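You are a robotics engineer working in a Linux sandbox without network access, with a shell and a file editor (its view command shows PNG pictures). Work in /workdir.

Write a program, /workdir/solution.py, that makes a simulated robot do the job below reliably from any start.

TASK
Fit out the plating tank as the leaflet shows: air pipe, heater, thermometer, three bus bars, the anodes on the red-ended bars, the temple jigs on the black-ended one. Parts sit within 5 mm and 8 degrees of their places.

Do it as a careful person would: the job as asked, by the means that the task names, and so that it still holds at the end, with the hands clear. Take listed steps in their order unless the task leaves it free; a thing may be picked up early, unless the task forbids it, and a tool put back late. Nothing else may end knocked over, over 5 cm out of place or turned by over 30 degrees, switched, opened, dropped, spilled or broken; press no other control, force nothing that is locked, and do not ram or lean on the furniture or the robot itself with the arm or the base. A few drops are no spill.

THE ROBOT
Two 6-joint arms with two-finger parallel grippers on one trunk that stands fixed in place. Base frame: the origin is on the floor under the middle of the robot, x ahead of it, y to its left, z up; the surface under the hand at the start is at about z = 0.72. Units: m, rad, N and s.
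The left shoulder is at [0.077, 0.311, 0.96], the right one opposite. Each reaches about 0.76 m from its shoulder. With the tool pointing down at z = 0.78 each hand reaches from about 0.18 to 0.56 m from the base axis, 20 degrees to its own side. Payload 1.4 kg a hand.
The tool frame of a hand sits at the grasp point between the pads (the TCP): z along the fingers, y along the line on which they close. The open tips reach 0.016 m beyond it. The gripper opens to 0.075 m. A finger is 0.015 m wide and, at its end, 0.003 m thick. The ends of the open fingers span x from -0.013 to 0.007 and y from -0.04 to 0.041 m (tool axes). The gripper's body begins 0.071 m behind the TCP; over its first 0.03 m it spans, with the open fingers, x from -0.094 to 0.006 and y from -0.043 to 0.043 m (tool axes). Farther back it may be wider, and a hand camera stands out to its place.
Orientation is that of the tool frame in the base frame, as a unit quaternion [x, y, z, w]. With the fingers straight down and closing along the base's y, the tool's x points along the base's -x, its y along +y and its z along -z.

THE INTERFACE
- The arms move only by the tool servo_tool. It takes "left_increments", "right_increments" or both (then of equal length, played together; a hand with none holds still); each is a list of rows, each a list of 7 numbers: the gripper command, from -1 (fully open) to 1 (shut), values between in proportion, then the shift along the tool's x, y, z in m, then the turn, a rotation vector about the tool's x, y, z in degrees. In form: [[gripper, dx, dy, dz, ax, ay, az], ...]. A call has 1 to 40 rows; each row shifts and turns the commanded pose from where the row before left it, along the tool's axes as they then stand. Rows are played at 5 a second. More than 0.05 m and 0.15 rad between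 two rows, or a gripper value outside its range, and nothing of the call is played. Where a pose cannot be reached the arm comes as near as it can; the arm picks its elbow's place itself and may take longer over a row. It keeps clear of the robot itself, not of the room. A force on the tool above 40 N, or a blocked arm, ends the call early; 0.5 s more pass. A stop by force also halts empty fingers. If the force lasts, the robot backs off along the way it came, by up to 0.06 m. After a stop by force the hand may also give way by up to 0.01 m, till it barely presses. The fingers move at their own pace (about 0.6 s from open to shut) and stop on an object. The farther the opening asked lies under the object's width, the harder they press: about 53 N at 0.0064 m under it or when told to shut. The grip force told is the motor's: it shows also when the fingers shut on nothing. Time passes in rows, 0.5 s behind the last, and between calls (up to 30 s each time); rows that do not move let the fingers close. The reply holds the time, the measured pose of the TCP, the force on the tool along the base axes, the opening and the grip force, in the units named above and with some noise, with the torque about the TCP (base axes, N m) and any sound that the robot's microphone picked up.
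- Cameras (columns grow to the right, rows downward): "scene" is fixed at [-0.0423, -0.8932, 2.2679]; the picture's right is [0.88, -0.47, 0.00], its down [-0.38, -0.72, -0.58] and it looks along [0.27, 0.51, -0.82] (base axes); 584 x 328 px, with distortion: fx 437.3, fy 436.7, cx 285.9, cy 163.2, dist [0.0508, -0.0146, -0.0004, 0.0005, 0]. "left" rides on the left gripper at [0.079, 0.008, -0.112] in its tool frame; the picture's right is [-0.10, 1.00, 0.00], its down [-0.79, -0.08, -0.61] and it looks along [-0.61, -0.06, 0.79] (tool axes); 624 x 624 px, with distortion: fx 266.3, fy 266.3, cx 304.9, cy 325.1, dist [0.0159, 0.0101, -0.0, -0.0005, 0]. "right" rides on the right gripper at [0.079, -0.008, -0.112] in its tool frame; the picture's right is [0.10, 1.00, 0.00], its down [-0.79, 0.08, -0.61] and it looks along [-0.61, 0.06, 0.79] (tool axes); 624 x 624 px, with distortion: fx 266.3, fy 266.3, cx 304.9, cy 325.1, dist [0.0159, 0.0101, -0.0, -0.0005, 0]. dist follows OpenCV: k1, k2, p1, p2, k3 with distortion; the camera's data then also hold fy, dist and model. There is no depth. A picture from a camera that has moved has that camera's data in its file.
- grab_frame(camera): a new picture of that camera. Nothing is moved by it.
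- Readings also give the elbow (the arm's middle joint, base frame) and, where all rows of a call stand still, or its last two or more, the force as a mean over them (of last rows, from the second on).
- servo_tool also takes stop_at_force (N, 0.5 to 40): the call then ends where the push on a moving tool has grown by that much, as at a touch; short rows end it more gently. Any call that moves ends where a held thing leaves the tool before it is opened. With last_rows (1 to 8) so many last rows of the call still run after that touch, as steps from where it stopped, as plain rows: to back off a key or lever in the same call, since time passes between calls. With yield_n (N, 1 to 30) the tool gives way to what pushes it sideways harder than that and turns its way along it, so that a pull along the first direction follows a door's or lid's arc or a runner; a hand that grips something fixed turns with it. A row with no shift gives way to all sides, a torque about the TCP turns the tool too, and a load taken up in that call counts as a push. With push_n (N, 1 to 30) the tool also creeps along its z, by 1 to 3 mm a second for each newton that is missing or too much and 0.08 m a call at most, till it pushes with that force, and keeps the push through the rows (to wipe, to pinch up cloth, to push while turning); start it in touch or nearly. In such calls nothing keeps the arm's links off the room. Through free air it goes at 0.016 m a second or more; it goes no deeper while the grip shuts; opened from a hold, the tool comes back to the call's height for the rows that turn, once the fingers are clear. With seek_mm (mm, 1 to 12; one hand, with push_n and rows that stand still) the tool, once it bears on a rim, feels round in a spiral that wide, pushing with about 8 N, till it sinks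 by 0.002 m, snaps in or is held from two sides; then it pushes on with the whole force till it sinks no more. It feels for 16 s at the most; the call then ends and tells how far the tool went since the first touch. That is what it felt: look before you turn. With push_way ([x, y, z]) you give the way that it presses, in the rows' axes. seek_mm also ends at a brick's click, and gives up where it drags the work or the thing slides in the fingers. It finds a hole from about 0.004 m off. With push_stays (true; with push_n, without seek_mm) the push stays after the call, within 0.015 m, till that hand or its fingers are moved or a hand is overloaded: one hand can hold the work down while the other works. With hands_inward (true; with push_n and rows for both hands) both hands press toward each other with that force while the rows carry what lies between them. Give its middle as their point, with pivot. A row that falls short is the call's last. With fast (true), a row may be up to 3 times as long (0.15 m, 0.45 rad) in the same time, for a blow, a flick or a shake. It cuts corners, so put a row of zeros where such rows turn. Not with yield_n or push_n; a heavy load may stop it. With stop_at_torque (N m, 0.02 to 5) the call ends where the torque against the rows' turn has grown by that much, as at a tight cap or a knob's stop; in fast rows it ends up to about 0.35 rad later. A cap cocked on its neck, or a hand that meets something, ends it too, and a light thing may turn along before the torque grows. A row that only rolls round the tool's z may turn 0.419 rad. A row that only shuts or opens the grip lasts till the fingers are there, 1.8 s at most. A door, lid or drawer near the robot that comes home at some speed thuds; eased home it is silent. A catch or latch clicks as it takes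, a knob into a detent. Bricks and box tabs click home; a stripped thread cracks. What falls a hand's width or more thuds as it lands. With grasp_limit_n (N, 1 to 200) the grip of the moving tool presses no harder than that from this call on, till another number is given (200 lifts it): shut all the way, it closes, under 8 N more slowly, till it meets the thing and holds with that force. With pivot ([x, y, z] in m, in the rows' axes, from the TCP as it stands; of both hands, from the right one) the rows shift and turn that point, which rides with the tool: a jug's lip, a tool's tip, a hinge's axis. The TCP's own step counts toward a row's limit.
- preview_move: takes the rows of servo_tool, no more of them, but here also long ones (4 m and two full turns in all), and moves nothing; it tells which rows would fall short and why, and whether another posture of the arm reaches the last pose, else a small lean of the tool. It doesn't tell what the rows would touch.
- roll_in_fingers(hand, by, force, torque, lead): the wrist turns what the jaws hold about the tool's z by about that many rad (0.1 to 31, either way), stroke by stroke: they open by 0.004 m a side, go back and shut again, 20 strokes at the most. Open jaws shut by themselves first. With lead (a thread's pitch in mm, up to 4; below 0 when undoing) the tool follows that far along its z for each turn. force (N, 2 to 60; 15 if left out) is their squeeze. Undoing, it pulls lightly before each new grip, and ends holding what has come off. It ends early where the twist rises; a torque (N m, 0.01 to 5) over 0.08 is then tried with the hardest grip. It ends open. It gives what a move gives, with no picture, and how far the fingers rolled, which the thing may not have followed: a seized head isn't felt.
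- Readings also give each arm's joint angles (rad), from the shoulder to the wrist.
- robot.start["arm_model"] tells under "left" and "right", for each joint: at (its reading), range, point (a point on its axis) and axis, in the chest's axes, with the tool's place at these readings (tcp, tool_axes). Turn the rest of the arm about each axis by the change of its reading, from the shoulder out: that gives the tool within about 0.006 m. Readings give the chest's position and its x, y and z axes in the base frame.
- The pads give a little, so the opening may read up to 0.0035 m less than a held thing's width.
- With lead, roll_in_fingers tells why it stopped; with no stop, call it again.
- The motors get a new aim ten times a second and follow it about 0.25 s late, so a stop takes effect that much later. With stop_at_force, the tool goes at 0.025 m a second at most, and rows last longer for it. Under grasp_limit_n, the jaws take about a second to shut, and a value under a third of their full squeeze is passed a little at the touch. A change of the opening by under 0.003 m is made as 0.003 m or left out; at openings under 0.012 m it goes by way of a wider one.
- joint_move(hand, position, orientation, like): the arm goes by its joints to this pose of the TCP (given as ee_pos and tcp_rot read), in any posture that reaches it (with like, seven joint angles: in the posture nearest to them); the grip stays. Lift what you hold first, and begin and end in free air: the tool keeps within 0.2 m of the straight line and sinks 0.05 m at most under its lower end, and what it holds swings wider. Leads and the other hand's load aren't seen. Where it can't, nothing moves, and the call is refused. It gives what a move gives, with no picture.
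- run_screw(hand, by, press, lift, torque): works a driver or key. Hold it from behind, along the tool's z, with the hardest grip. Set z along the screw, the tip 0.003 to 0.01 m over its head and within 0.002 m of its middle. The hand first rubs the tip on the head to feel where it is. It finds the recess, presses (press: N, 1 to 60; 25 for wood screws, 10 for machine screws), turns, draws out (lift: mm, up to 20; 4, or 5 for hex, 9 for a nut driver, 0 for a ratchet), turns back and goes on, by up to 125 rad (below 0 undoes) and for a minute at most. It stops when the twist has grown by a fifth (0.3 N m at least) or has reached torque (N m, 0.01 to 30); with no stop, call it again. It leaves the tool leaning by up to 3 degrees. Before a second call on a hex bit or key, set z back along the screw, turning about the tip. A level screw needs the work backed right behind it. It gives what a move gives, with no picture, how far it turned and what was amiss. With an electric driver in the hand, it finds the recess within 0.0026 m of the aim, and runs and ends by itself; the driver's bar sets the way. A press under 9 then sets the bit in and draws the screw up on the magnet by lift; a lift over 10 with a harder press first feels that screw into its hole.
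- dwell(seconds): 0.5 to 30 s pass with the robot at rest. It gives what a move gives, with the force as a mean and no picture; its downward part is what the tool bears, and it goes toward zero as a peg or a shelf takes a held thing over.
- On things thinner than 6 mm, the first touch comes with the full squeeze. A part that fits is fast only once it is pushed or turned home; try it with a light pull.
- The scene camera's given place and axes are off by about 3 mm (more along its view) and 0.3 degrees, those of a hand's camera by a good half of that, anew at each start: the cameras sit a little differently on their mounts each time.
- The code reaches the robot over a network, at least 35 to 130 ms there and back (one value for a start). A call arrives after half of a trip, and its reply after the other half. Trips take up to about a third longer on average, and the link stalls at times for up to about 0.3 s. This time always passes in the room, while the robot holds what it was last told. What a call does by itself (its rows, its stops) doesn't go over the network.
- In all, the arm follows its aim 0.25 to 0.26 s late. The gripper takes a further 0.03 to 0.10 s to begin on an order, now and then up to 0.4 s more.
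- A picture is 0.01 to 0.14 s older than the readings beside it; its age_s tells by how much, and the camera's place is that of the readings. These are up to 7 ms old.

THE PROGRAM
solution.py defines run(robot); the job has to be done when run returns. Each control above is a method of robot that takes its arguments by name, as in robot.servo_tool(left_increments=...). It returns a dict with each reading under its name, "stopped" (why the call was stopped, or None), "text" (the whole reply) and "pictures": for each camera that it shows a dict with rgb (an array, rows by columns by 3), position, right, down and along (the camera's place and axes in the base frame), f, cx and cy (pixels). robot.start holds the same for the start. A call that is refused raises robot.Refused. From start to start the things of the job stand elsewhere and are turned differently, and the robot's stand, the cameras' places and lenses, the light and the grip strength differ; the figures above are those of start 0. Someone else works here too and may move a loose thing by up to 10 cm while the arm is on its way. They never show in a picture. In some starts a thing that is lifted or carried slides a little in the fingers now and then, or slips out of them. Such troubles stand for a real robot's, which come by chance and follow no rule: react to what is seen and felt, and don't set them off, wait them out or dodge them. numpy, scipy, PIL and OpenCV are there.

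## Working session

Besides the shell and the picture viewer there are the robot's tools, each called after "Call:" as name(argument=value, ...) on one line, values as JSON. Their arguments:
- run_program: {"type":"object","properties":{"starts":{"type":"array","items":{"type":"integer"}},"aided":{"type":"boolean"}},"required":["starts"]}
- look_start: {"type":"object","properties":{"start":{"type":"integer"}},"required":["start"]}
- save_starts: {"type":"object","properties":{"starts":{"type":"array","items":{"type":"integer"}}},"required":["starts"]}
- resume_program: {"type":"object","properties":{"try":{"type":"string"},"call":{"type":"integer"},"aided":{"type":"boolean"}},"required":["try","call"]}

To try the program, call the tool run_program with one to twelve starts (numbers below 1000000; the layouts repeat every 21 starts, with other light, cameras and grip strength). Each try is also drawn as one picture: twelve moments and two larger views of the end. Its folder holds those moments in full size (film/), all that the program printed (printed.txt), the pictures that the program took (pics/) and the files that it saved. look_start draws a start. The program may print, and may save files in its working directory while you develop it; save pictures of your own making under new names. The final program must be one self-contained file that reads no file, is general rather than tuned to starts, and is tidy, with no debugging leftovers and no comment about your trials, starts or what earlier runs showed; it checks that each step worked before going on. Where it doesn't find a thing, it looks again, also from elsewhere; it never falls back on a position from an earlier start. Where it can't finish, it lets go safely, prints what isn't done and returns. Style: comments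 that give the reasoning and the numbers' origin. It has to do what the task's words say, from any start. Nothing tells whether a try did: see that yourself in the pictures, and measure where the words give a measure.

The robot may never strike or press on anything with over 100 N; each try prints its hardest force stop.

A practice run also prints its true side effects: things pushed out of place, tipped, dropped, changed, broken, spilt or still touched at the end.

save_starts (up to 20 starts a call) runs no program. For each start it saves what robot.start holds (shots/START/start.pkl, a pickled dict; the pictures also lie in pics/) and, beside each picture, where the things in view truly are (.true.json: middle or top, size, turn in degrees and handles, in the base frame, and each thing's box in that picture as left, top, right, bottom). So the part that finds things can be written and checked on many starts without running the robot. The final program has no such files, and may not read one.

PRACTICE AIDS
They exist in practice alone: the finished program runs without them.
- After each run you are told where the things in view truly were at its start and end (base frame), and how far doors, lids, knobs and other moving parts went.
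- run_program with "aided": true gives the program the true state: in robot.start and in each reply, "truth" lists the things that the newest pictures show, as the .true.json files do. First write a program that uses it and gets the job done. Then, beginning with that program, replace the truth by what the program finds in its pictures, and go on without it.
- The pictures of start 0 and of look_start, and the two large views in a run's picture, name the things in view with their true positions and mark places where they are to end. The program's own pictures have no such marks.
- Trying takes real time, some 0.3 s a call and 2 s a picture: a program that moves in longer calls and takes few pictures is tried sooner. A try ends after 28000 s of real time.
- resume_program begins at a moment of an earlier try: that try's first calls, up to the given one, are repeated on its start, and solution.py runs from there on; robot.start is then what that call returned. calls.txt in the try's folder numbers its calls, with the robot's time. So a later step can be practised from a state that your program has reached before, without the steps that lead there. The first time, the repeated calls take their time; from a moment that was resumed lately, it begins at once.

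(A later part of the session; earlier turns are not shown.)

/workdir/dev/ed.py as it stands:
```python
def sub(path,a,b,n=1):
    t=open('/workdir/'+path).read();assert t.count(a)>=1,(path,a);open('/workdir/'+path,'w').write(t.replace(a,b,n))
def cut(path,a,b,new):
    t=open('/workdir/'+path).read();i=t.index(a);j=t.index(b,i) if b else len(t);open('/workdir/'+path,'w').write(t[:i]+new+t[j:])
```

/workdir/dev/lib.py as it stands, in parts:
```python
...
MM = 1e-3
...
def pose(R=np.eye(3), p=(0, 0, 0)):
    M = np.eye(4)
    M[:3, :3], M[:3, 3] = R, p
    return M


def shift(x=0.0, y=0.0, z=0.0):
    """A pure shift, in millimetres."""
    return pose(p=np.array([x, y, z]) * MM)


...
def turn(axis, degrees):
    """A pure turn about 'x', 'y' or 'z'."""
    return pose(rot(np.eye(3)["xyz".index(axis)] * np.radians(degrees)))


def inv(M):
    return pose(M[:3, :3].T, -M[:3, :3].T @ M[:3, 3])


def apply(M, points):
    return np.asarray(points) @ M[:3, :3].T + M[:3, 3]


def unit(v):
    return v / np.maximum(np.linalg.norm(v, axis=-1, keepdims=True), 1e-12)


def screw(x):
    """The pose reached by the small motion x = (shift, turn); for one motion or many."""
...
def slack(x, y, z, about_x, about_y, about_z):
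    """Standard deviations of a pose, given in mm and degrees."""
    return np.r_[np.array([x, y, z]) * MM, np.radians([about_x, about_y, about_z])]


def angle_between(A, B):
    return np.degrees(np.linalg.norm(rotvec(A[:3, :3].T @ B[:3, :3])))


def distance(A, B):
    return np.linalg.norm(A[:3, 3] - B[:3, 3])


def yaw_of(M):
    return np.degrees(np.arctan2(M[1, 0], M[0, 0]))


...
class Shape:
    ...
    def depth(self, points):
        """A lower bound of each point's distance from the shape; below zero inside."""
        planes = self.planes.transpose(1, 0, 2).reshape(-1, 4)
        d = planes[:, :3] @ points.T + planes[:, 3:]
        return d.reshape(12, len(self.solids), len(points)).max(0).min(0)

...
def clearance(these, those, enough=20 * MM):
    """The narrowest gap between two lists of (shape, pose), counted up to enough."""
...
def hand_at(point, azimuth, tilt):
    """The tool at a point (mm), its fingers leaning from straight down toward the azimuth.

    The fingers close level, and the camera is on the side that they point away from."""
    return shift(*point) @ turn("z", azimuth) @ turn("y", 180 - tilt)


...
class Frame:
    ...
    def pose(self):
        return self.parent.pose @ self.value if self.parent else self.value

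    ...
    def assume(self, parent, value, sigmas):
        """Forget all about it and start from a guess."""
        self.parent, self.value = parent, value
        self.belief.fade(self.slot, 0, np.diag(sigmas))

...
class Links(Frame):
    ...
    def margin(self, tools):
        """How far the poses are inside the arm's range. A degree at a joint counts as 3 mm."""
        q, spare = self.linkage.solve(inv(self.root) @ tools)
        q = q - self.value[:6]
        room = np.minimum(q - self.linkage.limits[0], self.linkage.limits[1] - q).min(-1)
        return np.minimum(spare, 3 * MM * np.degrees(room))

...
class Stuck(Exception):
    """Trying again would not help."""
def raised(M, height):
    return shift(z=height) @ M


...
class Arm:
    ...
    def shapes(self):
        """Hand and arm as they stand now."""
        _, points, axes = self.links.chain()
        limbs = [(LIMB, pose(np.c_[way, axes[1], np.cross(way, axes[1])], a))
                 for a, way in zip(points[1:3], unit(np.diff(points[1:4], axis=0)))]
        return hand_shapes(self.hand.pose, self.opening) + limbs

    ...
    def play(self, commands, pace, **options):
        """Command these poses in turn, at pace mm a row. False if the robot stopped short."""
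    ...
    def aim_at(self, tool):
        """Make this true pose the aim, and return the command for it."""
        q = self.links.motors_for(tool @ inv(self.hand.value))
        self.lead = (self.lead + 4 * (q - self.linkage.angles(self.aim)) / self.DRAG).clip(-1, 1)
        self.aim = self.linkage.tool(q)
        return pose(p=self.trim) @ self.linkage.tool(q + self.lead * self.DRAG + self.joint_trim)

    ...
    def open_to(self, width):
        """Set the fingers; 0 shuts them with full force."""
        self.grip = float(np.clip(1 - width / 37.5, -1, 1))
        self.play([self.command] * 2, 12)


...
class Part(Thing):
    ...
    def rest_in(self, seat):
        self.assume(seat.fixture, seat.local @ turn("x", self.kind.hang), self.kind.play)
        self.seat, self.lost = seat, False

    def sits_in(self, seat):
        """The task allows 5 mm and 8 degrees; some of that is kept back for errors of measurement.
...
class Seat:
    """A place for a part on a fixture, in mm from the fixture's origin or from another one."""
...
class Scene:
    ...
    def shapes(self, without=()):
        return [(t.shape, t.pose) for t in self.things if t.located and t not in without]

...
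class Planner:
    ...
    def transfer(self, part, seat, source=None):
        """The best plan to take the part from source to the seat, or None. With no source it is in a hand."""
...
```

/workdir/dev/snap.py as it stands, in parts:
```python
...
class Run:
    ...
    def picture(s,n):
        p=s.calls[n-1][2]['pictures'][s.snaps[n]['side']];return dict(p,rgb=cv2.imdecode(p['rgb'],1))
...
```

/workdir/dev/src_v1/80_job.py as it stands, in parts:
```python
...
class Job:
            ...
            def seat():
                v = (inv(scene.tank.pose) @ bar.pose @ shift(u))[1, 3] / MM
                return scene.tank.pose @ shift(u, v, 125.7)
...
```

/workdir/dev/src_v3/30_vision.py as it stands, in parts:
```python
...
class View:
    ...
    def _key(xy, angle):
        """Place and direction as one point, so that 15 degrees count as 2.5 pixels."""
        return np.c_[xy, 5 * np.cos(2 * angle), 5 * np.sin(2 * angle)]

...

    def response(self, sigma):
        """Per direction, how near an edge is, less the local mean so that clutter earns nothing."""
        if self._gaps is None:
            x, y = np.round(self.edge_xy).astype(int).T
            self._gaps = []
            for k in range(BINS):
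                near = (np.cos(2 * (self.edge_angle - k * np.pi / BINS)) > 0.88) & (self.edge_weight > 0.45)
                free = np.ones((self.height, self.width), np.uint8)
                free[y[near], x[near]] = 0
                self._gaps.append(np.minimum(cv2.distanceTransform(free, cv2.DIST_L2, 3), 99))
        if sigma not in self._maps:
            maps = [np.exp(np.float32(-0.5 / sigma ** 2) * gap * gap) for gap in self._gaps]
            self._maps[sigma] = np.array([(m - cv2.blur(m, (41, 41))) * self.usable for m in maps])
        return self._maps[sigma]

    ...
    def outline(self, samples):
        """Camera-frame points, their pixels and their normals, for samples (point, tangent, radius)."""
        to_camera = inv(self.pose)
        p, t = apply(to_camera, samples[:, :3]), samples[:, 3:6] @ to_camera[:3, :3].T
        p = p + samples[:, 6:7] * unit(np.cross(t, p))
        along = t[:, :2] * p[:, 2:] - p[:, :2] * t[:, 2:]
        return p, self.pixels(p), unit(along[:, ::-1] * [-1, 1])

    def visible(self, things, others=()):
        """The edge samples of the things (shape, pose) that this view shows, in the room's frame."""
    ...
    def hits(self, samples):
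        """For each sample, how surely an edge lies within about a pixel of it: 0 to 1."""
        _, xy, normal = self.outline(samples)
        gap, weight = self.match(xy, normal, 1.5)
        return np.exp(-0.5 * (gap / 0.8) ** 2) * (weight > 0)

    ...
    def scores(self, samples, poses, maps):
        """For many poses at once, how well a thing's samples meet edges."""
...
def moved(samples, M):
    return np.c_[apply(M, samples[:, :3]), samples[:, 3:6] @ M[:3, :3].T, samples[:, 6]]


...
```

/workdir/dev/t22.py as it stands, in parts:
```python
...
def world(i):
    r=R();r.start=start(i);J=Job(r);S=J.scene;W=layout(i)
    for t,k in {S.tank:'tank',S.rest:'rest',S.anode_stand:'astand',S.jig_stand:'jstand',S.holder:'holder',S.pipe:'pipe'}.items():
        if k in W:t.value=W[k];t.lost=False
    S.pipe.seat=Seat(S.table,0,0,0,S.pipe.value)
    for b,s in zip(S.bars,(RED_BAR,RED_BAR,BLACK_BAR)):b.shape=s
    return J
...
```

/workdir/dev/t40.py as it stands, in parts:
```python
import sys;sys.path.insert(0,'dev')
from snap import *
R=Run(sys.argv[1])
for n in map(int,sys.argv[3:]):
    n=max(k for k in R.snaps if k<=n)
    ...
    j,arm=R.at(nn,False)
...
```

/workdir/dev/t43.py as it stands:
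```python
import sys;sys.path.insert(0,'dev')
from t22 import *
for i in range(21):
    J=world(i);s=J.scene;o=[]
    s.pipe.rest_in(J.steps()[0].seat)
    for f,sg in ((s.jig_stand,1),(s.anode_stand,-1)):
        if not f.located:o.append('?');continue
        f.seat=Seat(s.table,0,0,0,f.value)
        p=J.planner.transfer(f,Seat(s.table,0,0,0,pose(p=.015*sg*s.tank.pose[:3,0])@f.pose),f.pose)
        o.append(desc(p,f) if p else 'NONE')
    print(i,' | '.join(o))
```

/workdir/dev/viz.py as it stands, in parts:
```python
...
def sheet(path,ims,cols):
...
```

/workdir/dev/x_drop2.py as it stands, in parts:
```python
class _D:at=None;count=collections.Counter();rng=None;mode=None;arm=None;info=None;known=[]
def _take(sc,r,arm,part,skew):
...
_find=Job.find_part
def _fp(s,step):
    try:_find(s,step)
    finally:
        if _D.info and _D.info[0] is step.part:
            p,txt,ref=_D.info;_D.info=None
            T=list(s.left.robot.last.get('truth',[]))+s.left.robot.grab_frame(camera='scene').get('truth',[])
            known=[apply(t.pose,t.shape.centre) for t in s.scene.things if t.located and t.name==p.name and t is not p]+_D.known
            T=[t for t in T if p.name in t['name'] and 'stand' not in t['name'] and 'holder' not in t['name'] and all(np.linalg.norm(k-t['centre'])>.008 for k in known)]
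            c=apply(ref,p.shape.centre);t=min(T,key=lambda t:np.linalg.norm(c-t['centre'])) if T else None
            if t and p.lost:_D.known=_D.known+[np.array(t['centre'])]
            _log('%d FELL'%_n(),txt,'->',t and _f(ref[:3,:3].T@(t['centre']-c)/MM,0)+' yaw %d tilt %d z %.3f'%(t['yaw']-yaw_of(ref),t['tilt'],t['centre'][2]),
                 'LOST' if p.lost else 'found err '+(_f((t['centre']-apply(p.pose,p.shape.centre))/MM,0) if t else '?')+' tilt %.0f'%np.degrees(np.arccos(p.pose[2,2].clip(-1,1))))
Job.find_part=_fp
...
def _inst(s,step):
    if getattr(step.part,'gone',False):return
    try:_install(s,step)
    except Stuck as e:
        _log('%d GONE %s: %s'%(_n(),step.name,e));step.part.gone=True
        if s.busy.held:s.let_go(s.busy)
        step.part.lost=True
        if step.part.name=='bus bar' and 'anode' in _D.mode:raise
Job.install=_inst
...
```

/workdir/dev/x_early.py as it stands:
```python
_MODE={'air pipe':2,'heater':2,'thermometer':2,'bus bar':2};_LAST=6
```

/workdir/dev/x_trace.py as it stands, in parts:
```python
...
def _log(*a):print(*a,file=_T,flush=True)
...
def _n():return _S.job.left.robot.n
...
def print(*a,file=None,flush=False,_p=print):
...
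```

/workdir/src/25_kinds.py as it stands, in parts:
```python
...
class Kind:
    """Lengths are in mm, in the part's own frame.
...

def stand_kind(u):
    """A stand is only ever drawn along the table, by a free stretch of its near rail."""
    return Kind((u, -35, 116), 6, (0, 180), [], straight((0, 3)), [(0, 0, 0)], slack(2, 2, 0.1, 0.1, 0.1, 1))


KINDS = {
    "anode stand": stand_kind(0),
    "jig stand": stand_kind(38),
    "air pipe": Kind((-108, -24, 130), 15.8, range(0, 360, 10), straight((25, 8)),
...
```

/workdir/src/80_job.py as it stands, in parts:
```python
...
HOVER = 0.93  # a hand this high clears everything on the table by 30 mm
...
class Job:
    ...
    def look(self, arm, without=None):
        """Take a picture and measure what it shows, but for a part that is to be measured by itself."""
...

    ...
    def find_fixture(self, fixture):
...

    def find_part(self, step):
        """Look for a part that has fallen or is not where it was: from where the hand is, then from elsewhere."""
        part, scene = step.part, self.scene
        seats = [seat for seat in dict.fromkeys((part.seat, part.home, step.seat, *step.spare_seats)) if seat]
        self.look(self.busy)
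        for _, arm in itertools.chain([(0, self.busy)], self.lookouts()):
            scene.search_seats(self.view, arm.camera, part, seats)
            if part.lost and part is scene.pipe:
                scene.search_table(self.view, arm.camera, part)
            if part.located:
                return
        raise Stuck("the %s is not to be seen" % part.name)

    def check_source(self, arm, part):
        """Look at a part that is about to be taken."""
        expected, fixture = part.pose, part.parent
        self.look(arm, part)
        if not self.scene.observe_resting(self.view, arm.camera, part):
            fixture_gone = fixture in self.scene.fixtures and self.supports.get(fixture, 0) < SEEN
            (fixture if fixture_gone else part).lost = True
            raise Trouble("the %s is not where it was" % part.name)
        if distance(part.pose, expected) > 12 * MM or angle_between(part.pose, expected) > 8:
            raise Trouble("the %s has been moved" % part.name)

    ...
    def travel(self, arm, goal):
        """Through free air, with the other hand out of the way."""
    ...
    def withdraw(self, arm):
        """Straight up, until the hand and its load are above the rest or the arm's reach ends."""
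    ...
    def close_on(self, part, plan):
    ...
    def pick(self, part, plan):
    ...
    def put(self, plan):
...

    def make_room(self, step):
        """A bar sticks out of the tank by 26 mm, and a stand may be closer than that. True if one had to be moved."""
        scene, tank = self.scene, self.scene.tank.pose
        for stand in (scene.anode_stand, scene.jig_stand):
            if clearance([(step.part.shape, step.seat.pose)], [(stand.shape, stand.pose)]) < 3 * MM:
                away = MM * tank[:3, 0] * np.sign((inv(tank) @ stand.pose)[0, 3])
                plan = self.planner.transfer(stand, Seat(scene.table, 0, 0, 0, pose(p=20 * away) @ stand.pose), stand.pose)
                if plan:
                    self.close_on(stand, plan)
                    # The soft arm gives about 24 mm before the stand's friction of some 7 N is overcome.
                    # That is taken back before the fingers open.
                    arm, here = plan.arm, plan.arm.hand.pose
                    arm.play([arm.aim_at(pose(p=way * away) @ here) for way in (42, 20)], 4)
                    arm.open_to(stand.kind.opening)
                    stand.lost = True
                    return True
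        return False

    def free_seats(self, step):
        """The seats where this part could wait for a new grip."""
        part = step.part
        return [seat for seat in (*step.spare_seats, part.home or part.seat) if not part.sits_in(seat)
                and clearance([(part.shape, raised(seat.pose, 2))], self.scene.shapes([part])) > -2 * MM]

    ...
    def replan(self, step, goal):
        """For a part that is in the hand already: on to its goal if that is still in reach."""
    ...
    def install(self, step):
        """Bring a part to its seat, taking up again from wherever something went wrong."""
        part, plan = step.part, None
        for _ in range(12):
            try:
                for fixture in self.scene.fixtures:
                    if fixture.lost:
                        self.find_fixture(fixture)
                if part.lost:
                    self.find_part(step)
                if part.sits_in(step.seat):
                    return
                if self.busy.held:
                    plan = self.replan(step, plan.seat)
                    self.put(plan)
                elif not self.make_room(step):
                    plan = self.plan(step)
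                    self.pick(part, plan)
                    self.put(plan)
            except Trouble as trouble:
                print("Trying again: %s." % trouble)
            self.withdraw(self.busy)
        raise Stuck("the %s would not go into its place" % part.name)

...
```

```bash
cd /workdir; for r in 55 49 23 46; do echo == $r; grep -E "FELL|GONE|PICK (jig|anode) stand" runs/023_start$r/trace.txt | sed 's/  */ /g' | cut -c1-170; done
```

```text
== 55
281 PICK jig stand right az 0 tilt 25 lean 0
314 PICK jig stand right az 0 tilt 25 lean 0
350 PICK jig stand right az 0 tilt 25 lean 0
674 FELL anode n665 row 0/5 to[3 -2 118] -> [1 15 -26] yaw 2 tilt 27 z 0.787 found err [22 -0 -30] tilt 16
858 GONE far right anode: the anode would not go into its place
939 FELL anode n923 row 0/5 to[-1 -1 18] -> [-2 -3 -0] yaw 0 tilt 5 z 0.813 found err [-0 1 -1] tilt 5
979 FELL anode n971 row 0/5 from[1 2 72] -> [-2 -2 0] yaw 0 tilt 5 z 0.805 found err [1 2 -4] tilt 3
1049 FELL anode n1038 row 0/5 to[-1 -1 25] -> [-2 -3 0] yaw 0 tilt 5 z 0.813 found err [-1 1 -1] tilt 4
1200 FELL anode n1179 row 22/27 to[-303 63 98] -> [1 15 -26] yaw 0 tilt 27 z 0.787 found err [18 16 -25] tilt 26
1303 GONE near left anode: the anode would not go into its place
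1344 FELL jig n1335 row 0/5 from[3 2 61] -> [0 -1 0] yaw 0 tilt 3 z 0.805 found err [0 2 -0] tilt 3
1397 FELL jig n1384 row 0/5 to[-11 3 128] -> [-12 10 -25] yaw -9 tilt 30 z 0.788 found err [-6 16 -32] tilt 42
1424 GONE right jig: the jig is not to be seen
2172 GONE left jig: the jig would not go into its place
== 49
349 PICK jig stand right az 180 tilt 25 lean 0
587 FELL anode n578 row 0/5 to[-0 3 117] -> [3 -3 0] yaw 0 tilt 5 z 0.813 found err [-1 -1 -0] tilt 5
659 FELL anode n630 row 0/12 from[1 5 106] -> [-1 9 -24] yaw 0 tilt 3 z 0.789 LOST
659 GONE far right anode: the anode is not to be seen
699 FELL anode n688 row 0/5 from[0 0 38] -> [-0 -2 1] yaw 0 tilt 5 z 0.805 found err [-0 -1 0] tilt 5
790 FELL anode n757 row 0/5 to[-2 0 117] -> [8 13 -24] yaw 6 tilt 15 z 0.789 found err [5 10 -13] tilt 8
1061 GONE far left anode: the anode would not go into its place
1150 FELL anode n1137 row 0/5 from[-2 -2 22] -> [-3 -3 0] yaw 0 tilt 5 z 0.805 found err [-0 -0 0] tilt 5
1191 FELL anode n1180 row 0/5 from[-4 -0 36] -> [-5 -2 0] yaw 0 tilt 2 z 0.805 found err [0 -1 0] tilt 2
1644 GONE near right anode: the anode would not go into its place
1745 FELL anode n1736 row 0/5 to[0 -4 110] -> [4 -4 0] yaw 0 tilt 5 z 0.813 found err [-1 -1 -0] tilt 4
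1816 FELL jig n1809 row 0/5 to[-12 3 90] -> [-14 2 3] yaw -2 tilt 3 z 0.816 found err [-1 1 2] tilt 3
1859 FELL jig n1845 row 0/5 from[-13 3 24] -> [-11 2 3] yaw -2 tilt 3 z 0.816 found err [-0 0 2] tilt 2
2015 FELL jig n2008 row 0/5 to[11 2 108] -> [9 -2 0] yaw 0 tilt 5 z 0.813 found err [-0 -1 -0] tilt 6
2125 FELL jig n2092 row 0/5 to[11 1 126] -> [58 -7 41] yaw 87 tilt 90 z 0.854 LOST
2125 GONE left jig: the jig is not to be seen
== 23
560 FELL anode n551 row 0/5 to[-1 -3 115] -> [-8 11 -23] yaw 2 tilt 12 z 0.790 found err [-12 -2 -29] tilt 26
699 FELL anode n663 row 0/5 from[-11 1 -0] -> [-7 12 -23] yaw -3 tilt 12 z 0.790 LOST
699 GONE far right anode: the anode is not to be seen
740 FELL anode n728 row 1/6 from[-1 0 25] -> [-1 -2 0] yaw 0 tilt 4 z 0.805 found err [-0 -1 0] tilt 5
924 FELL anode n889 row 0/5 to[-1 0 30] -> [34 -25 -62] yaw -41 tilt 81 z 0.751 LOST
924 GONE far left anode: the anode is not to be seen
997 FELL anode n964 row 0/5 to[1 -2 119] -> [33 24 -59] yaw -85 tilt 88 z 0.754 LOST
997 GONE near right anode: the anode is not to be seen
1064 FELL anode n1035 row 14/34 from[-2 2 105] -> [67 82 -75] yaw -95 tilt 90 z 0.730 LOST
1064 GONE near left anode: the anode is not to be seen
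1149 FELL jig n1136 row 0/5 to[-6 -0 31] -> [-8 -2 0] yaw 0 tilt 2 z 0.813 found err [-1 1 0] tilt 2
1232 FELL jig n1218 row 0/5 to[-12 2 43] -> [-13 -2 0] yaw 0 tilt 3 z 0.813 found err [-1 0 0] tilt 3
1396 FELL jig n1389 row 0/5 to[11 3 92] -> [10 -2 0] yaw 0 tilt 3 z 0.813 found err [-1 -0 0] tilt 3
== 46
581 FELL anode n570 row 0/5 to[-1 -1 26] -> [1 -2 0] yaw 0 tilt 5 z 0.813 found err [0 -2 -0] tilt 5
668 FELL anode n635 row 0/5 to[-0 2 58] -> [-11 -31 -47] yaw 0 tilt 61 z 0.766 LOST
668 GONE far right anode: the anode is not to be seen
748 FELL anode n731 row 0/5 to[-1 -0 19] -> [3 -3 0] yaw 0 tilt 5 z 0.813 found err [0 -3 0] tilt 6
789 FELL anode n777 row 0/5 from[0 2 28] -> [1 -3 0] yaw 0 tilt 5 z 0.805 found err [0 -3 0] tilt 5
857 FELL anode n840 row 0/5 to[-0 3 92] -> [-0 19 -25] yaw 0 tilt 23 z 0.788 found err [19 -18 -21] tilt 17
1105 FELL anode n1091 row 0/5 to[-1 4 99] -> [2 -1 11] yaw 0 tilt 24 z 0.824 found err [-1 -2 12] tilt 1
1146 FELL jig n1139 row 0/5 from[-0 -0 84] -> [5 14 -65] yaw -18 tilt 93 z 0.740 found err [-17 -5 -69] tilt 29
1182 GONE right jig: the jig is not to be seen
1255 FELL jig n1245 row 0/5 to[12 1 76] -> [13 -1 0] yaw 0 tilt 2 z 0.813 found err [-2 -1 2] tilt 3
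1321 FELL jig n1310 row 0/5 to[9 3 102] -> [11 -0 0] yaw 0 tilt 0 z 0.813 found err [-0 -5 1] tilt 1
```

```bash
cd /workdir && for r in 55 49; do echo == $r; grep -A45 -E "PICK (jig|anode) stand" runs/023_start$r/trace.txt | grep -B1 -A1 -E "w 5\.|w 6\." | sed 's/  */ /g' | cut -c1-170; done; python3 dev/t40.py 023_start55 "jig stand" 281 314 350 386;  python3 dev/t40.py 023_start49 "jig stand" 349 386; grep -E "SAY" runs/023_start55/trace.txt | tail -14 | cut -c1-100
```

```text
== 55
 299 r play1 at [501 -344 837] miss [0.3 0.0 -0.3] [-0.3 -0.7 -0.2] trim [-2.8 -1.1 0.7] F [-3 -1 2] w 21.6 
 300 r play2 at [500 -345 838] miss [-0.5 -1.0 0.1] [-0.3 -0.5 0.0] trim [-2.8 -1.1 0.7] F [9 0 5] w 5.8 
 301 r play2 at [498 -355 838] miss [-1.3 10.9 0.7] [2.8 -0.2 1.4] trim [-2.8 -1.1 0.7] F [-2 4 5] w 5.8 
 302 r play2 at [498 -366 839] miss [-1.4 0.2 1.0] [-0.2 -0.1 0.2] trim [-2.8 -1.1 0.7] F [-9 1 -1] w 22.0 
--
 335 r play1 at [497 -345 838] miss [-3.0 -0.5 0.5] [-0.2 -0.1 -0.0] trim [-2.9 -0.4 0.2] F [-9 -1 -0] w 22.0 
 336 r play2 at [498 -345 838] miss [-1.6 0.1 0.7] [-0.2 -0.4 0.2] trim [-2.9 -0.4 0.2] F [-6 -1 0] w 5.8 
 337 r play2 at [496 -355 839] miss [-0.8 10.3 0.8] [3.0 -0.2 1.2] trim [-2.9 -0.4 0.2] F [-6 3 4] w 5.8 
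 338 r play2 at [495 -360 838] miss [-2.4 5.7 -0.1] [1.3 0.3 0.8] trim [-2.9 -0.4 0.2] F [-3 2 3] w 22.0 
--
 370 r play1 at [498 -342 838] miss [-1.5 -0.0 0.1] [-0.2 -0.6 0.1] trim [-2.4 -0.9 2.0] F [-2 1 -2] w 22.0 
 371 r play2 at [498 -342 838] miss [-1.4 -0.0 -0.0] [-0.2 -0.5 0.0] trim [-2.4 -0.9 2.0] F [-5 -0 -1] w 5.8 
 372 r play2 at [493 -361 840] miss [-3.4 2.3 1.4] [1.7 -0.1 0.4] trim [-2.4 -0.9 2.0] F [-4 -3 3] w 5.8 
 373 r play2 at [491 -362 839] miss [-5.5 0.5 1.1] [0.5 0.6 0.3] trim [-2.4 -0.9 2.0] F [-5 -0 1] w 22.0 
== 49
 368 r play1 at [513 -357 833] miss [0.4 -0.3 -0.6] [0.0 -0.7 0.2] trim [-2.6 0.2 2.7] F [-8 2 -0] w 21.8 
 369 r play2 at [511 -358 833] miss [-1.1 -0.8 -0.4] [-0.1 -0.3 0.1] trim [-2.6 0.2 2.7] F [-10 2 -1] w 5.9 
 370 r play2 at [505 -387 836] miss [-6.7 -9.0 3.2] [-1.6 1.2 -1.1] trim [-2.6 0.2 2.7] F [4 -9 5] w 5.9 
 371 r play2 at [504 -388 837] miss [-7.3 -10.4 3.7] [-1.7 1.4 -1.4] trim [-2.6 0.2 2.7] F [-7 2 -1] w 21.8 
277 tank true [0.539, -0.075, 0.779] -93.0 bel [538.5 -76.4 720.3] -92.66
    jig stand [233.7 10.9 60.0] -88.0 0
314 tank true [0.539, -0.075, 0.779] -93.0 bel [538.9 -76.4 720.3] -92.63
    jig stand [232.8 8.7 60.0] -87.0 0
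350 tank true [0.539, -0.075, 0.779] -93.0 bel [538.9 -76.4 720.3] -92.63
    jig stand [232.9 6.7 60.0] -86.0 0
385 tank true [0.539, -0.075, 0.779] -93.0 bel [538.8 -77.2 720.4] -92.68
    jig stand [239.2 2.2 60.0] -86.0 0
345 tank true [0.593, -0.086, 0.779] -90.0 bel [593.8 -86.2 719.8] -89.53
    jig stand [231.6 -48.9 60.0] -89.0 0
385 tank true [0.593, -0.086, 0.779] -90.0 bel [593.2 -86.3 719.8] -89.53
1517 SAY Trying again: the jig cannot be made out in the hand.
1520 SAY Trying again: the jig has slid in the fingers.
1585 SAY Trying again: the jig is held up on its way in.
1651 SAY Trying again: the jig is held up on its way in.
1717 SAY Trying again: the jig is held up on its way in.
1782 SAY Trying again: the jig is held up on its way in.
1846 SAY Trying again: the jig is held up on its way in.
1914 SAY Trying again: the jig is held up on its way in.
1979 SAY Trying again: the jig is held up on its way in.
2044 SAY Trying again: the jig is held up on its way in.
2106 SAY Trying again: the jig is held up on its way in.
2172 SAY Trying again: the jig is held up on its way in.
2231 SAY Not done: far right anode, near left anode, right jig, left jig.
2232 SAY worst 111.0 mm; moved plati 0/0, heate 0/0, jig s 10/2; calls 2232
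```

```bash
cd /workdir && python3 - <<'E'
import sys;sys.path.insert(0,'dev')
from ed import *
cut('src/80_job.py','    def make_room','    def free_seats','''    def make_room(self, step):
        """A bar sticks out of the tank by 26 mm, and a stand may be closer than that: draw it away.

        The soft arm gives up to 25 mm before a loaded stand slides, so each pull is longer than the last."""
        scene, tank = self.scene, self.scene.tank.pose
        for stand, way in itertools.product((scene.anode_stand, scene.jig_stand), (18, 26, 34, 42)):
            if clearance([(step.part.shape, step.seat.pose)], [(stand.shape, stand.pose)]) < 3 * MM:
                pull = pose(p=way * MM * tank[:3, 0] * np.sign((inv(tank) @ stand.pose)[0, 3]))
                plan = self.planner.transfer(stand, Seat(scene.table, 0, 0, 0, pull @ stand.pose), stand.pose)
                if plan:
                    self.close_on(stand, plan)
                    arm = plan.arm
                    arm.play([arm.aim_at(raised(pull @ arm.hand.pose, 5))], 4)  # lifting eases the friction
                    arm.play([arm.aim_at(arm.hand.pose)], 4)
                    arm.open_to(stand.kind.opening)
                    self.withdraw(arm)
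                    stand.lost = True
                    self.find_fixture(stand)

''')
sub('src/80_job.py','''                    plan = self.replan(step, plan.seat)
                    self.put(plan)
                elif not self.make_room(step):
                    plan = self.plan(step)
                    self.pick(part, plan)
                    self.put(plan)
''','''                    plan = self.replan(step, plan.seat)
                else:
                    self.make_room(step)
                    plan = self.plan(step)
                    self.pick(part, plan)
                self.put(plan)
''')
sub('src/25_kinds.py','''def stand_kind(u):
    """A stand is only ever drawn along the table, by a free stretch of its near rail."""
    return Kind((u, -35, 116), 6, (0, 180), [],''','''def stand_kind(u, azimuth):
    """A stand is only drawn along the table, by a free stretch of its near rail. Pushed, it would tip."""
    return Kind((u, -35, 116), 6, (azimuth,), [],''')
sub('src/25_kinds.py','stand_kind(0)','stand_kind(0, 0)')
sub('src/25_kinds.py','stand_kind(38)','stand_kind(38, 180)')
E
bash dev/build.sh; python3 dev/t43.py | tr '\n' ';'; cat dev/viz.py; cat > dev/raw.py <<'E'
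# raw.py RUN:n ... raw pictures
import sys;sys.path.insert(0,'dev')
from snap import *
R={};ims=[]
for a in sys.argv[1:]:
    r,n=a.split(':');r=R.setdefault(r,None) or R.__setitem__(r,Run(r)) or R[r]
    n=max(k for k in r.snaps if k<=int(n));im=r.picture(n)['rgb'][::-1,::-1,::-1]
    im=np.ascontiguousarray((255*(im/255.)**.7).astype(np.uint8)[170:]);cv2.putText(im,'%s %d'%(r.name[-2:],n),(5,20),0,.6,(255,255,0),2);ims.append(im)
sheet('v/a.png',ims,3)
E
grep -E "LOOK" runs/023_start23/trace.txt | awk '$1>885&&$1<930{printf "%s%s ",$1,$3}'; python3 dev/raw.py 023_start55:673 023_start55:1396 023_start23:903 023_start23:910 023_start46:650 023_start46:1170
```

```text
0 NONE | l0/25 m80 c0.8;1 ? | l0/25 m74 c3.0;2 r180/25 m64 c0.8 | l0/25 m88 c0.8;3 r180/25 m61 c0.8 | NONE;4 r180/25 m30 c0.9 | l0/25 m58 c0.8;5 r180/10 m31 c1.9 | l0/10 m33 c3.3;6 NONE | l0/25 m90 c0.9;7 r180/25 m39 c0.8 | l0/25 m72 c0.8;8 r180/25 m76 c0.8 | l0/13 m63 c1.7;9 NONE | l0/25 m90 c0.8;10 NONE | l0/22 m83 c1.0;11 NONE | l0/22 m58 c1.3;12 r180/25 m56 c0.8 | l0/10 m36 c3.6;13 ? | l0/19 m75 c1.2;14 r180/10 m28 c2.1 | l0/25 m49 c0.8;15 r180/10 m26 c2.3 | l0/13 m30 c2.3;16 r180/19 m30 c1.3 | l0/25 m79 c0.8;17 NONE | l0/25 m54 c1.8;18 r180/25 m56 c0.8 | l0/10 m28 c3.6;19 NONE | l0/22 m74 c1.0;20 r180/10 m24 c2.6 | l0/22 m58 c1.0;from lib import *
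def draw(view,groups,s=2,box_=None,gam=0.7,flip=True):
    im=cv2.resize((255*(view.rgb[...,::-1]/255)**gam).astype(np.uint8),None,fx=s,fy=s,interpolation=cv2.INTER_CUBIC)
    for smp in groups:
        if not len(smp):continue
        _,xy,n=view.outline(smp);gap,w=view.match(xy,n,1.5)
        for p,g,k in zip(xy,gap,w):
            cv2.circle(im,tuple(np.round(((p+.5)*s-.5)*16).astype(int)),16 if s>1.4 else 9,(0,255,0) if k>0 and abs(g)<1 else (0,0,255),-1,cv2.LINE_AA,4)
    if flip:im=im[::-1,::-1]
    if box_:x0,y0,x1,y1=[int(b*s) for b in box_];im=im[y0:y1,x0:x1]
    return np.ascontiguousarray(im)
def sheet(path,ims,cols):
    h=max(i.shape[0] for i in ims);w=max(i.shape[1] for i in ims);rows=-(-len(ims)//cols)
    O=np.zeros((h*rows,w*cols,3),np.uint8)
    for k,i in enumerate(ims):O[k//cols*h:k//cols*h+i.shape[0],k%cols*w:k%cols*w+i.shape[1]]=i
    cv2.imwrite(path,O)
def read_pose(r,s): return pose(Rotation.from_quat(r[s+'_tcp_rot']).as_matrix(),r[s+'_ee_pos'])
886r 894r 900r 903r 907l 911r 915l 919r 923l 927l 
```

View /workdir/v/a.png

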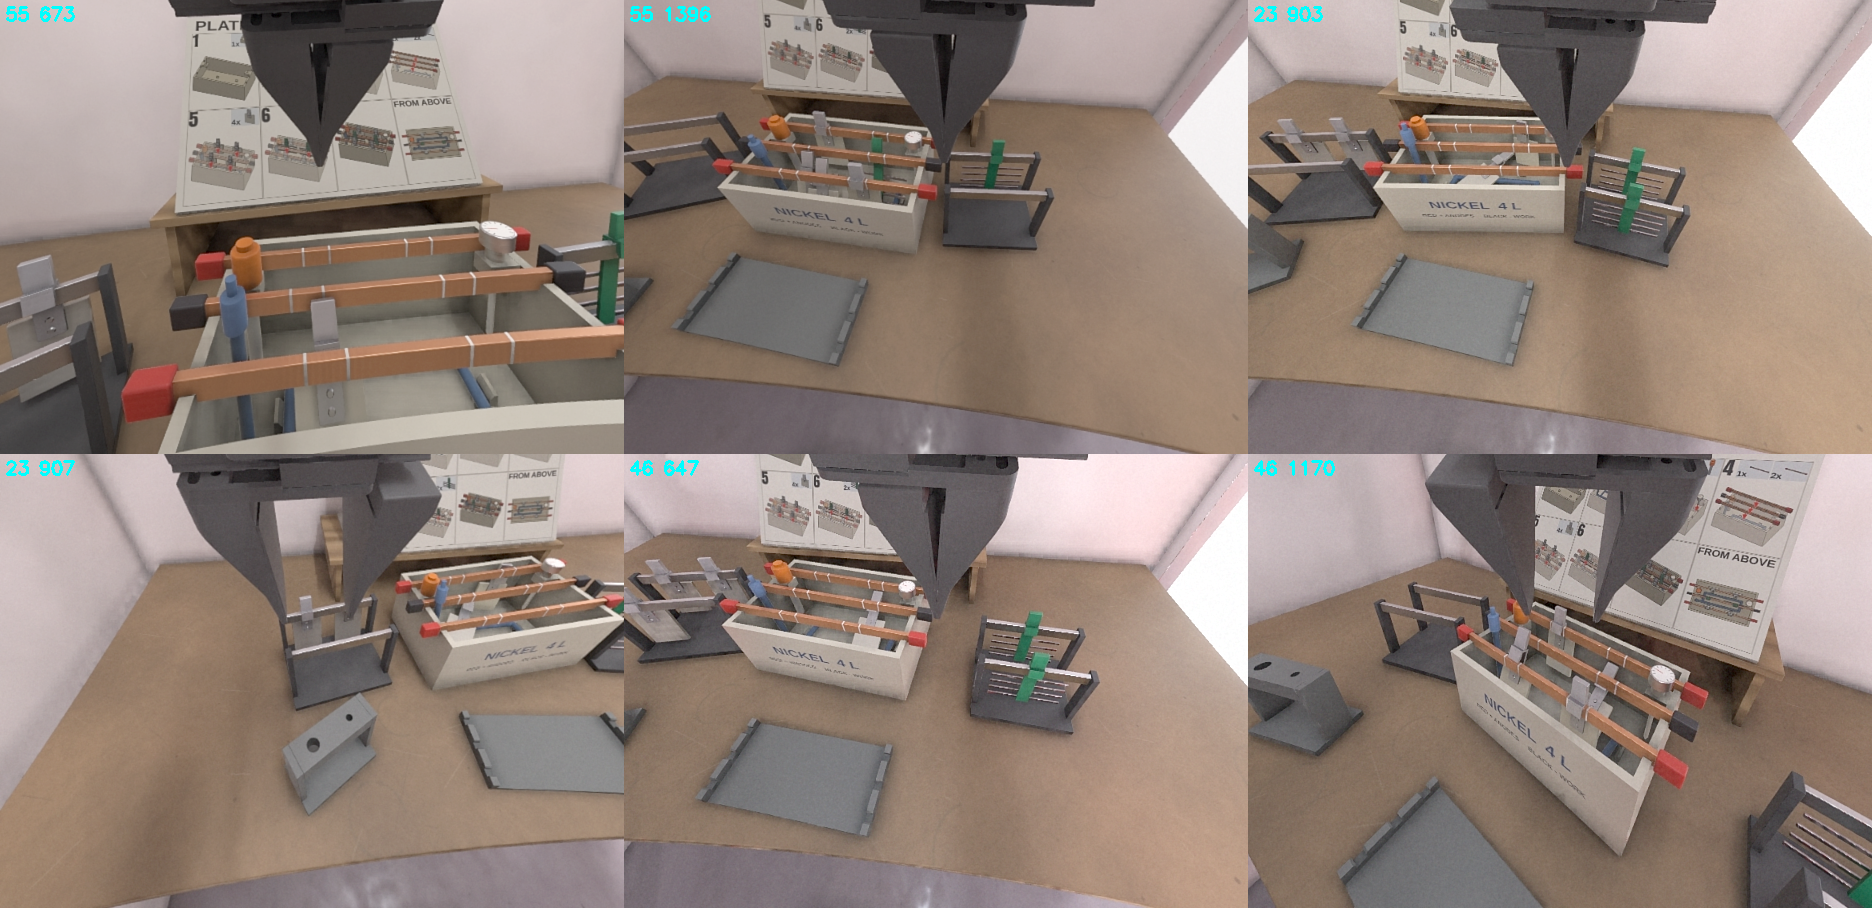

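```bash
cd /workdir && cat > src/65_hunt.py <<'E'
# ------------------------------------------------------ finding a fallen part

class Hunt:
    """Looks for a part in any attitude, in several pictures of the spot where it was lost.

    Only edges that no known thing accounts for are counted. Poses are kept in the frame of
    the nearest fixture, since that is what each camera has just been measured against."""

    LEVELS = 2, 13, 122  # mm: the table; floors and base plates; rims, rails and bars

    def __init__(self, scene, part):
        self.scene, self.shape, self.views = scene, part.shape, []
        self.spot = apply(part.pose, part.shape.centre)
        self.fixture = min(scene.fixtures, key=lambda f: f.shape.depth(apply(inv(f.pose), [self.spot]))[0])
        self.last = inv(self.fixture.pose) @ part.pose
        self.random = np.random.default_rng(0)

    def local(self, shapes):
        return [(shape, inv(self.fixture.pose) @ M) for shape, M in shapes]

    def add(self, view, camera):
        scene = self.scene
        view.pose = inv(self.fixture.pose) @ camera.pose
        things, arms = self.local(scene.shapes()), self.local(sum((arm.shapes() for arm in scene.arms), []))
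        view.forget(view.visible(things + arms))
        self.views.append((view, things + arms))

    def seeds(self):
        """Attitudes at each level. Whatever topples does so about its long axis x, and only then turns far."""
        for roll, yaw, level in itertools.product(range(-105, 106, 15), range(-180, 180, 15), self.LEVELS):
            if abs(roll) >= 60 or abs(yaw) <= 45:
                M = turn("z", yaw_of(self.last) + yaw) @ turn("x", roll)
                middle = apply(self.last, self.shape.centre) - apply(M, self.shape.centre)
                yield pose(p=(*middle[:2], level * MM - apply(M, self.shape.corners)[:, 2].min())) @ M

    def best_of(self, M, poses, blur, blinds=True):
        """Of these poses near M, the one whose edges the pictures show best, with its score."""
        total = np.zeros(len(poses))
        for view, others in self.views:
            samples = view.visible([(self.shape, M)], others if blinds else ())
            if len(samples):
                local = moved(samples[::len(samples) // 60 + 1], inv(M))
                total += len(samples) * view.scores(local, poses, view.response(blur))
        return total.max(), poses[total.argmax()]

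    def support(self, M):
        """The part's edge samples in all pictures, and how surely each is on an edge."""
        return np.concatenate([view.hits(view.visible([(self.shape, M)], others)) for view, others in self.views])

    def result(self):
        """The likeliest pose: from a coarse grid first, then from ever finer random tries round the best ones."""
        shifts = np.array([shift(x, y) for x in range(-98, 99, 7) for y in range(-98, 99, 7) if np.hypot(x, y) < 102])
        best = [self.best_of(M, shifts @ M, 4, False) for M in self.seeds()] + [(np.inf, self.last)]
        middle, things = pose(p=self.shape.centre), self.local(self.scene.shapes())
        for keep, size in ((80, 4), (40, 3), (20, 2), (10, 1.3), (5, 0.8), (5, 0.5)):
            spread = size * MM * np.r_[1, 1, 1, 1 / (self.shape.size * np.ones(3))]
            tries = middle @ screw(spread * self.random.normal(size=(800, 6))) @ inv(middle)
            best = sorted((b for b in best if clearance([(self.shape, b[1])], things, 0) > -3 * MM - 2 * size * MM), key=lambda b: -b[0])
            best = [self.best_of(M, M @ tries, max(size, 1)) for _, M in best[:keep]]
        return max((M for _, M in best), key=lambda M: (self.support(M) - 0.35).sum(), default=self.last)
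E
python3 - <<'E'
import sys;sys.path.insert(0,'dev')
from ed import *
sub('src/30_vision.py','''    def response(self, sigma):''','''    def forget(self, samples):
        """Disregard from now on the edges that these samples account for."""
        _, xy, normal = self.outline(samples)
        for near in self.tree.query_ball_point(self._key(xy, np.arctan2(normal[:, 1], normal[:, 0])), 2.5):
            self.edge_weight[near] = 0
        self._gaps, self._maps = None, {}

    def response(self, sigma):''')
cut('src/80_job.py','    def find_part','    def check_source','''    def vantages(self, spot):
        """Hand poses from which a camera looks steeply down on the spot, from three sides with each hand."""
        for arm in sorted(self.arms, key=lambda arm: arm is not self.busy):
            shoulder, way = arm.linkage.base[:2], spot[:2] - arm.linkage.base[:2]
            point = shoulder + unit(way) * min(np.linalg.norm(way), 0.5)
            for roll in (-75, 0, 75) if np.linalg.norm(way) < 0.7 else ():
                yield arm, hand_at((*point / MM, HOVER / MM + 10), np.degrees(np.arctan2(*way[::-1])), 20) @ turn("z", roll)

    def find_part(self, step):
        """Look for a part that has fallen or is not where it was: in its seats, then all round."""
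        part, scene = step.part, self.scene
        hunt = Hunt(scene, part)
        for arm, tool in self.vantages(hunt.spot):
            arm.grip = -1.0
            self.travel(arm, tool)
            self.look(arm)
            hunt.add(self.view, arm.camera)
        M = hunt.result()
        if hunt.support(M).mean() > 0.4:
            part.assume(hunt.fixture, M, slack(2, 2, 2, 3, 2, 3))
            part.seat, part.lost = Seat(hunt.fixture, 0, 0, 0, M), False
            if not part.sits_in(step.seat):
                part.rest_in(part.seat)
                for seat in (part.home, step.seat, *step.spare_seats):
                    if seat and seat.fixture is hunt.fixture and distance(seat.local, M) < 20 * MM and angle_between(seat.local, M) < 12:
                        part.seat = seat
                        part.assume(hunt.fixture, M, slack(2, 2, 2, 3, 2, 3))
                        return
                if part is scene.pipe and M[2, 2] > 0.97:
                    return
                part.assume(hunt.fixture, M, slack(2, 2, 2, 3, 2, 3))
                raise Stuck("the %s has fallen over" % part.name)
            return
        raise Stuck("the %s is not to be seen" % part.name)

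''')
sub('dev/x_drop2.py',"if t and p.lost:_D.known","if t and sys.exc_info()[0]:_D.known")
sub('dev/x_drop2.py',"class _D:","import sys\nclass _D:")
sub('dev/x_drop2.py',"T=list(s.left.robot.last.get('truth',[]))+","T=_D.seen+")
sub('dev/x_drop2.py',"def _fp(s,step):\n","def _seen(s,r,*a):_D.seen=getattr(_D,'seen',[])+list(s.left.robot.last.get('truth',[]))\n_wrap(Job,'look',_seen)\ndef _fp(s,step):\n    _D.seen=[];_log('%d HUNT %d'%(_n(),s.belief.frames.index(step.part)))\n")
sub('dev/x_drop2.py',"step.part.lost=True\n","step.part.lost=step.part.lost or not 'over' in str(e)\n")
sub('dev/x_drop2.py',"'LOST' if p.lost","'LOST' if p.lost")
sub('dev/x_drop2.py',"if t and sys.exc_info()[0]:_D.known","if t and p.lost:_D.known")
E
bash dev/build.sh dev/rec.py dev/x_trace.py dev/x_run.py dev/x_drop2.py dev/x_early.py && python3 -c "import solution" && cat > dev/t44.py <<'E'
import sys;sys.path.insert(0,'dev')
from t22 import *
J=world(0)
for spot in ((.6,-.1),(.6,0),(.5,.2),(.37,-.05),(.4,-.4),(.6,-.35),(.38,.22)):
    print(spot,[(a.side[0],int(a.links.margin(t)/MM)) for a,t in J.vantages(np.array(spot))])
E
python3 dev/t44.py
```

```text
(0.6, -0.1) [('l', 55), ('l', 24), ('l', 55), ('r', 55), ('r', 24), ('r', 55)]
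(0.6, 0) [('l', 55), ('l', 24), ('l', 55), ('r', 55), ('r', 24), ('r', 55)]
(0.5, 0.2) [('l', 97), ('l', 67), ('l', 97), ('r', 55), ('r', 24), ('r', 55)]
(0.37, -0.05) [('l', 83), ('l', 53), ('l', 83), ('r', 127), ('r', 113), ('r', 127)]
(0.4, -0.4) [('r', 131), ('r', 122), ('r', 131)]
(0.6, -0.35) [('r', 55), ('r', 24), ('r', 55)]
(0.38, 0.22) [('l', 131), ('l', 124), ('l', 131), ('r', 55), ('r', 24), ('r', 55)]
```

```bash
cd /workdir; wc -l src/*.py; cat dev/build.sh; ls dev runs
```

```text
  221 src/10_geometry.py
  126 src/20_models.py
   62 src/25_kinds.py
  234 src/30_vision.py
   72 src/40_linkage.py
  171 src/50_belief.py
  157 src/55_arm.py
  322 src/60_scene.py
   60 src/65_hunt.py
   95 src/70_planner.py
  372 src/80_job.py
 1892 total
cd /workdir; python3 - "$@" <<'P'
import glob,sys
parts=[open(f).read().strip('\n') for f in sorted(glob.glob('src/*.py'))]
open('dev/lib.py','w').write('\n\n\n'.join(parts)+'\n')
extra=[open(f).read() for f in sys.argv[1:] if f!='final']
if sys.argv[1:]: open('solution.py','w').write('\n\n\n'.join(parts+extra)+'\n')
P
dev:
all17.sh
ba.py
build.sh
ed.py
explore1.py
explore2.py
explore3.py
j2.py
joints.py
jt.py
kin.py
layouts.py
lib.py
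listing.py
listing2.py
models.py
raw.py
rec.py
replay.py
seq.py
seqall.sh
seqstat.py
show.py
snap.py
src_v1
src_v2
src_v3
t1.py
t10.py
t11.py
t12.py
t13.py
t14.py
t15.py
t16.py
t17.py
t18.py
t19.py
t2.py
t20.py
t21.py
t22.py
t23.py
t24.py
t25.py
t26.py
t27.py
t28.py
t3.py
t30.py
t31.py
t32.py
t33.py
t34.py
t35.py
t36.py
t37.py
t4.py
t40.py
t41.py
t42.py
t43.py
t44.py
t5.py
t6.py
t7.py
t8.py
t9.py
tr.sh
truth.py
txt.py
viz.py
x_drop.py
x_drop2.py
x_early.py
x_hooks.py
x_id.py
x_id2.py
x_id3.py
x_joint.py
x_joint2.py
x_run.py
x_survey.py
x_trace.py
zoom.py

runs:
017_start0
017_start3
017_start5
017_start7
018_start0
018_start10
018_start12
018_start2
018_start4
018_start5
018_start7
018_start8
019_start1
019_start19
019_start2
019_start3
019_start7
019_start9
020_start0
020_start11
020_start14
020_start3
020_start6
021_start24
021_start27
021_start32
021_start34
021_start35
021_start36
021_start37
021_start38
021_start39
021_start41
022_start17
022_start22
022_start28
022_start29
022_start31
022_start34
022_start42
022_start45
023_start23
023_start46
023_start49
023_start55
```

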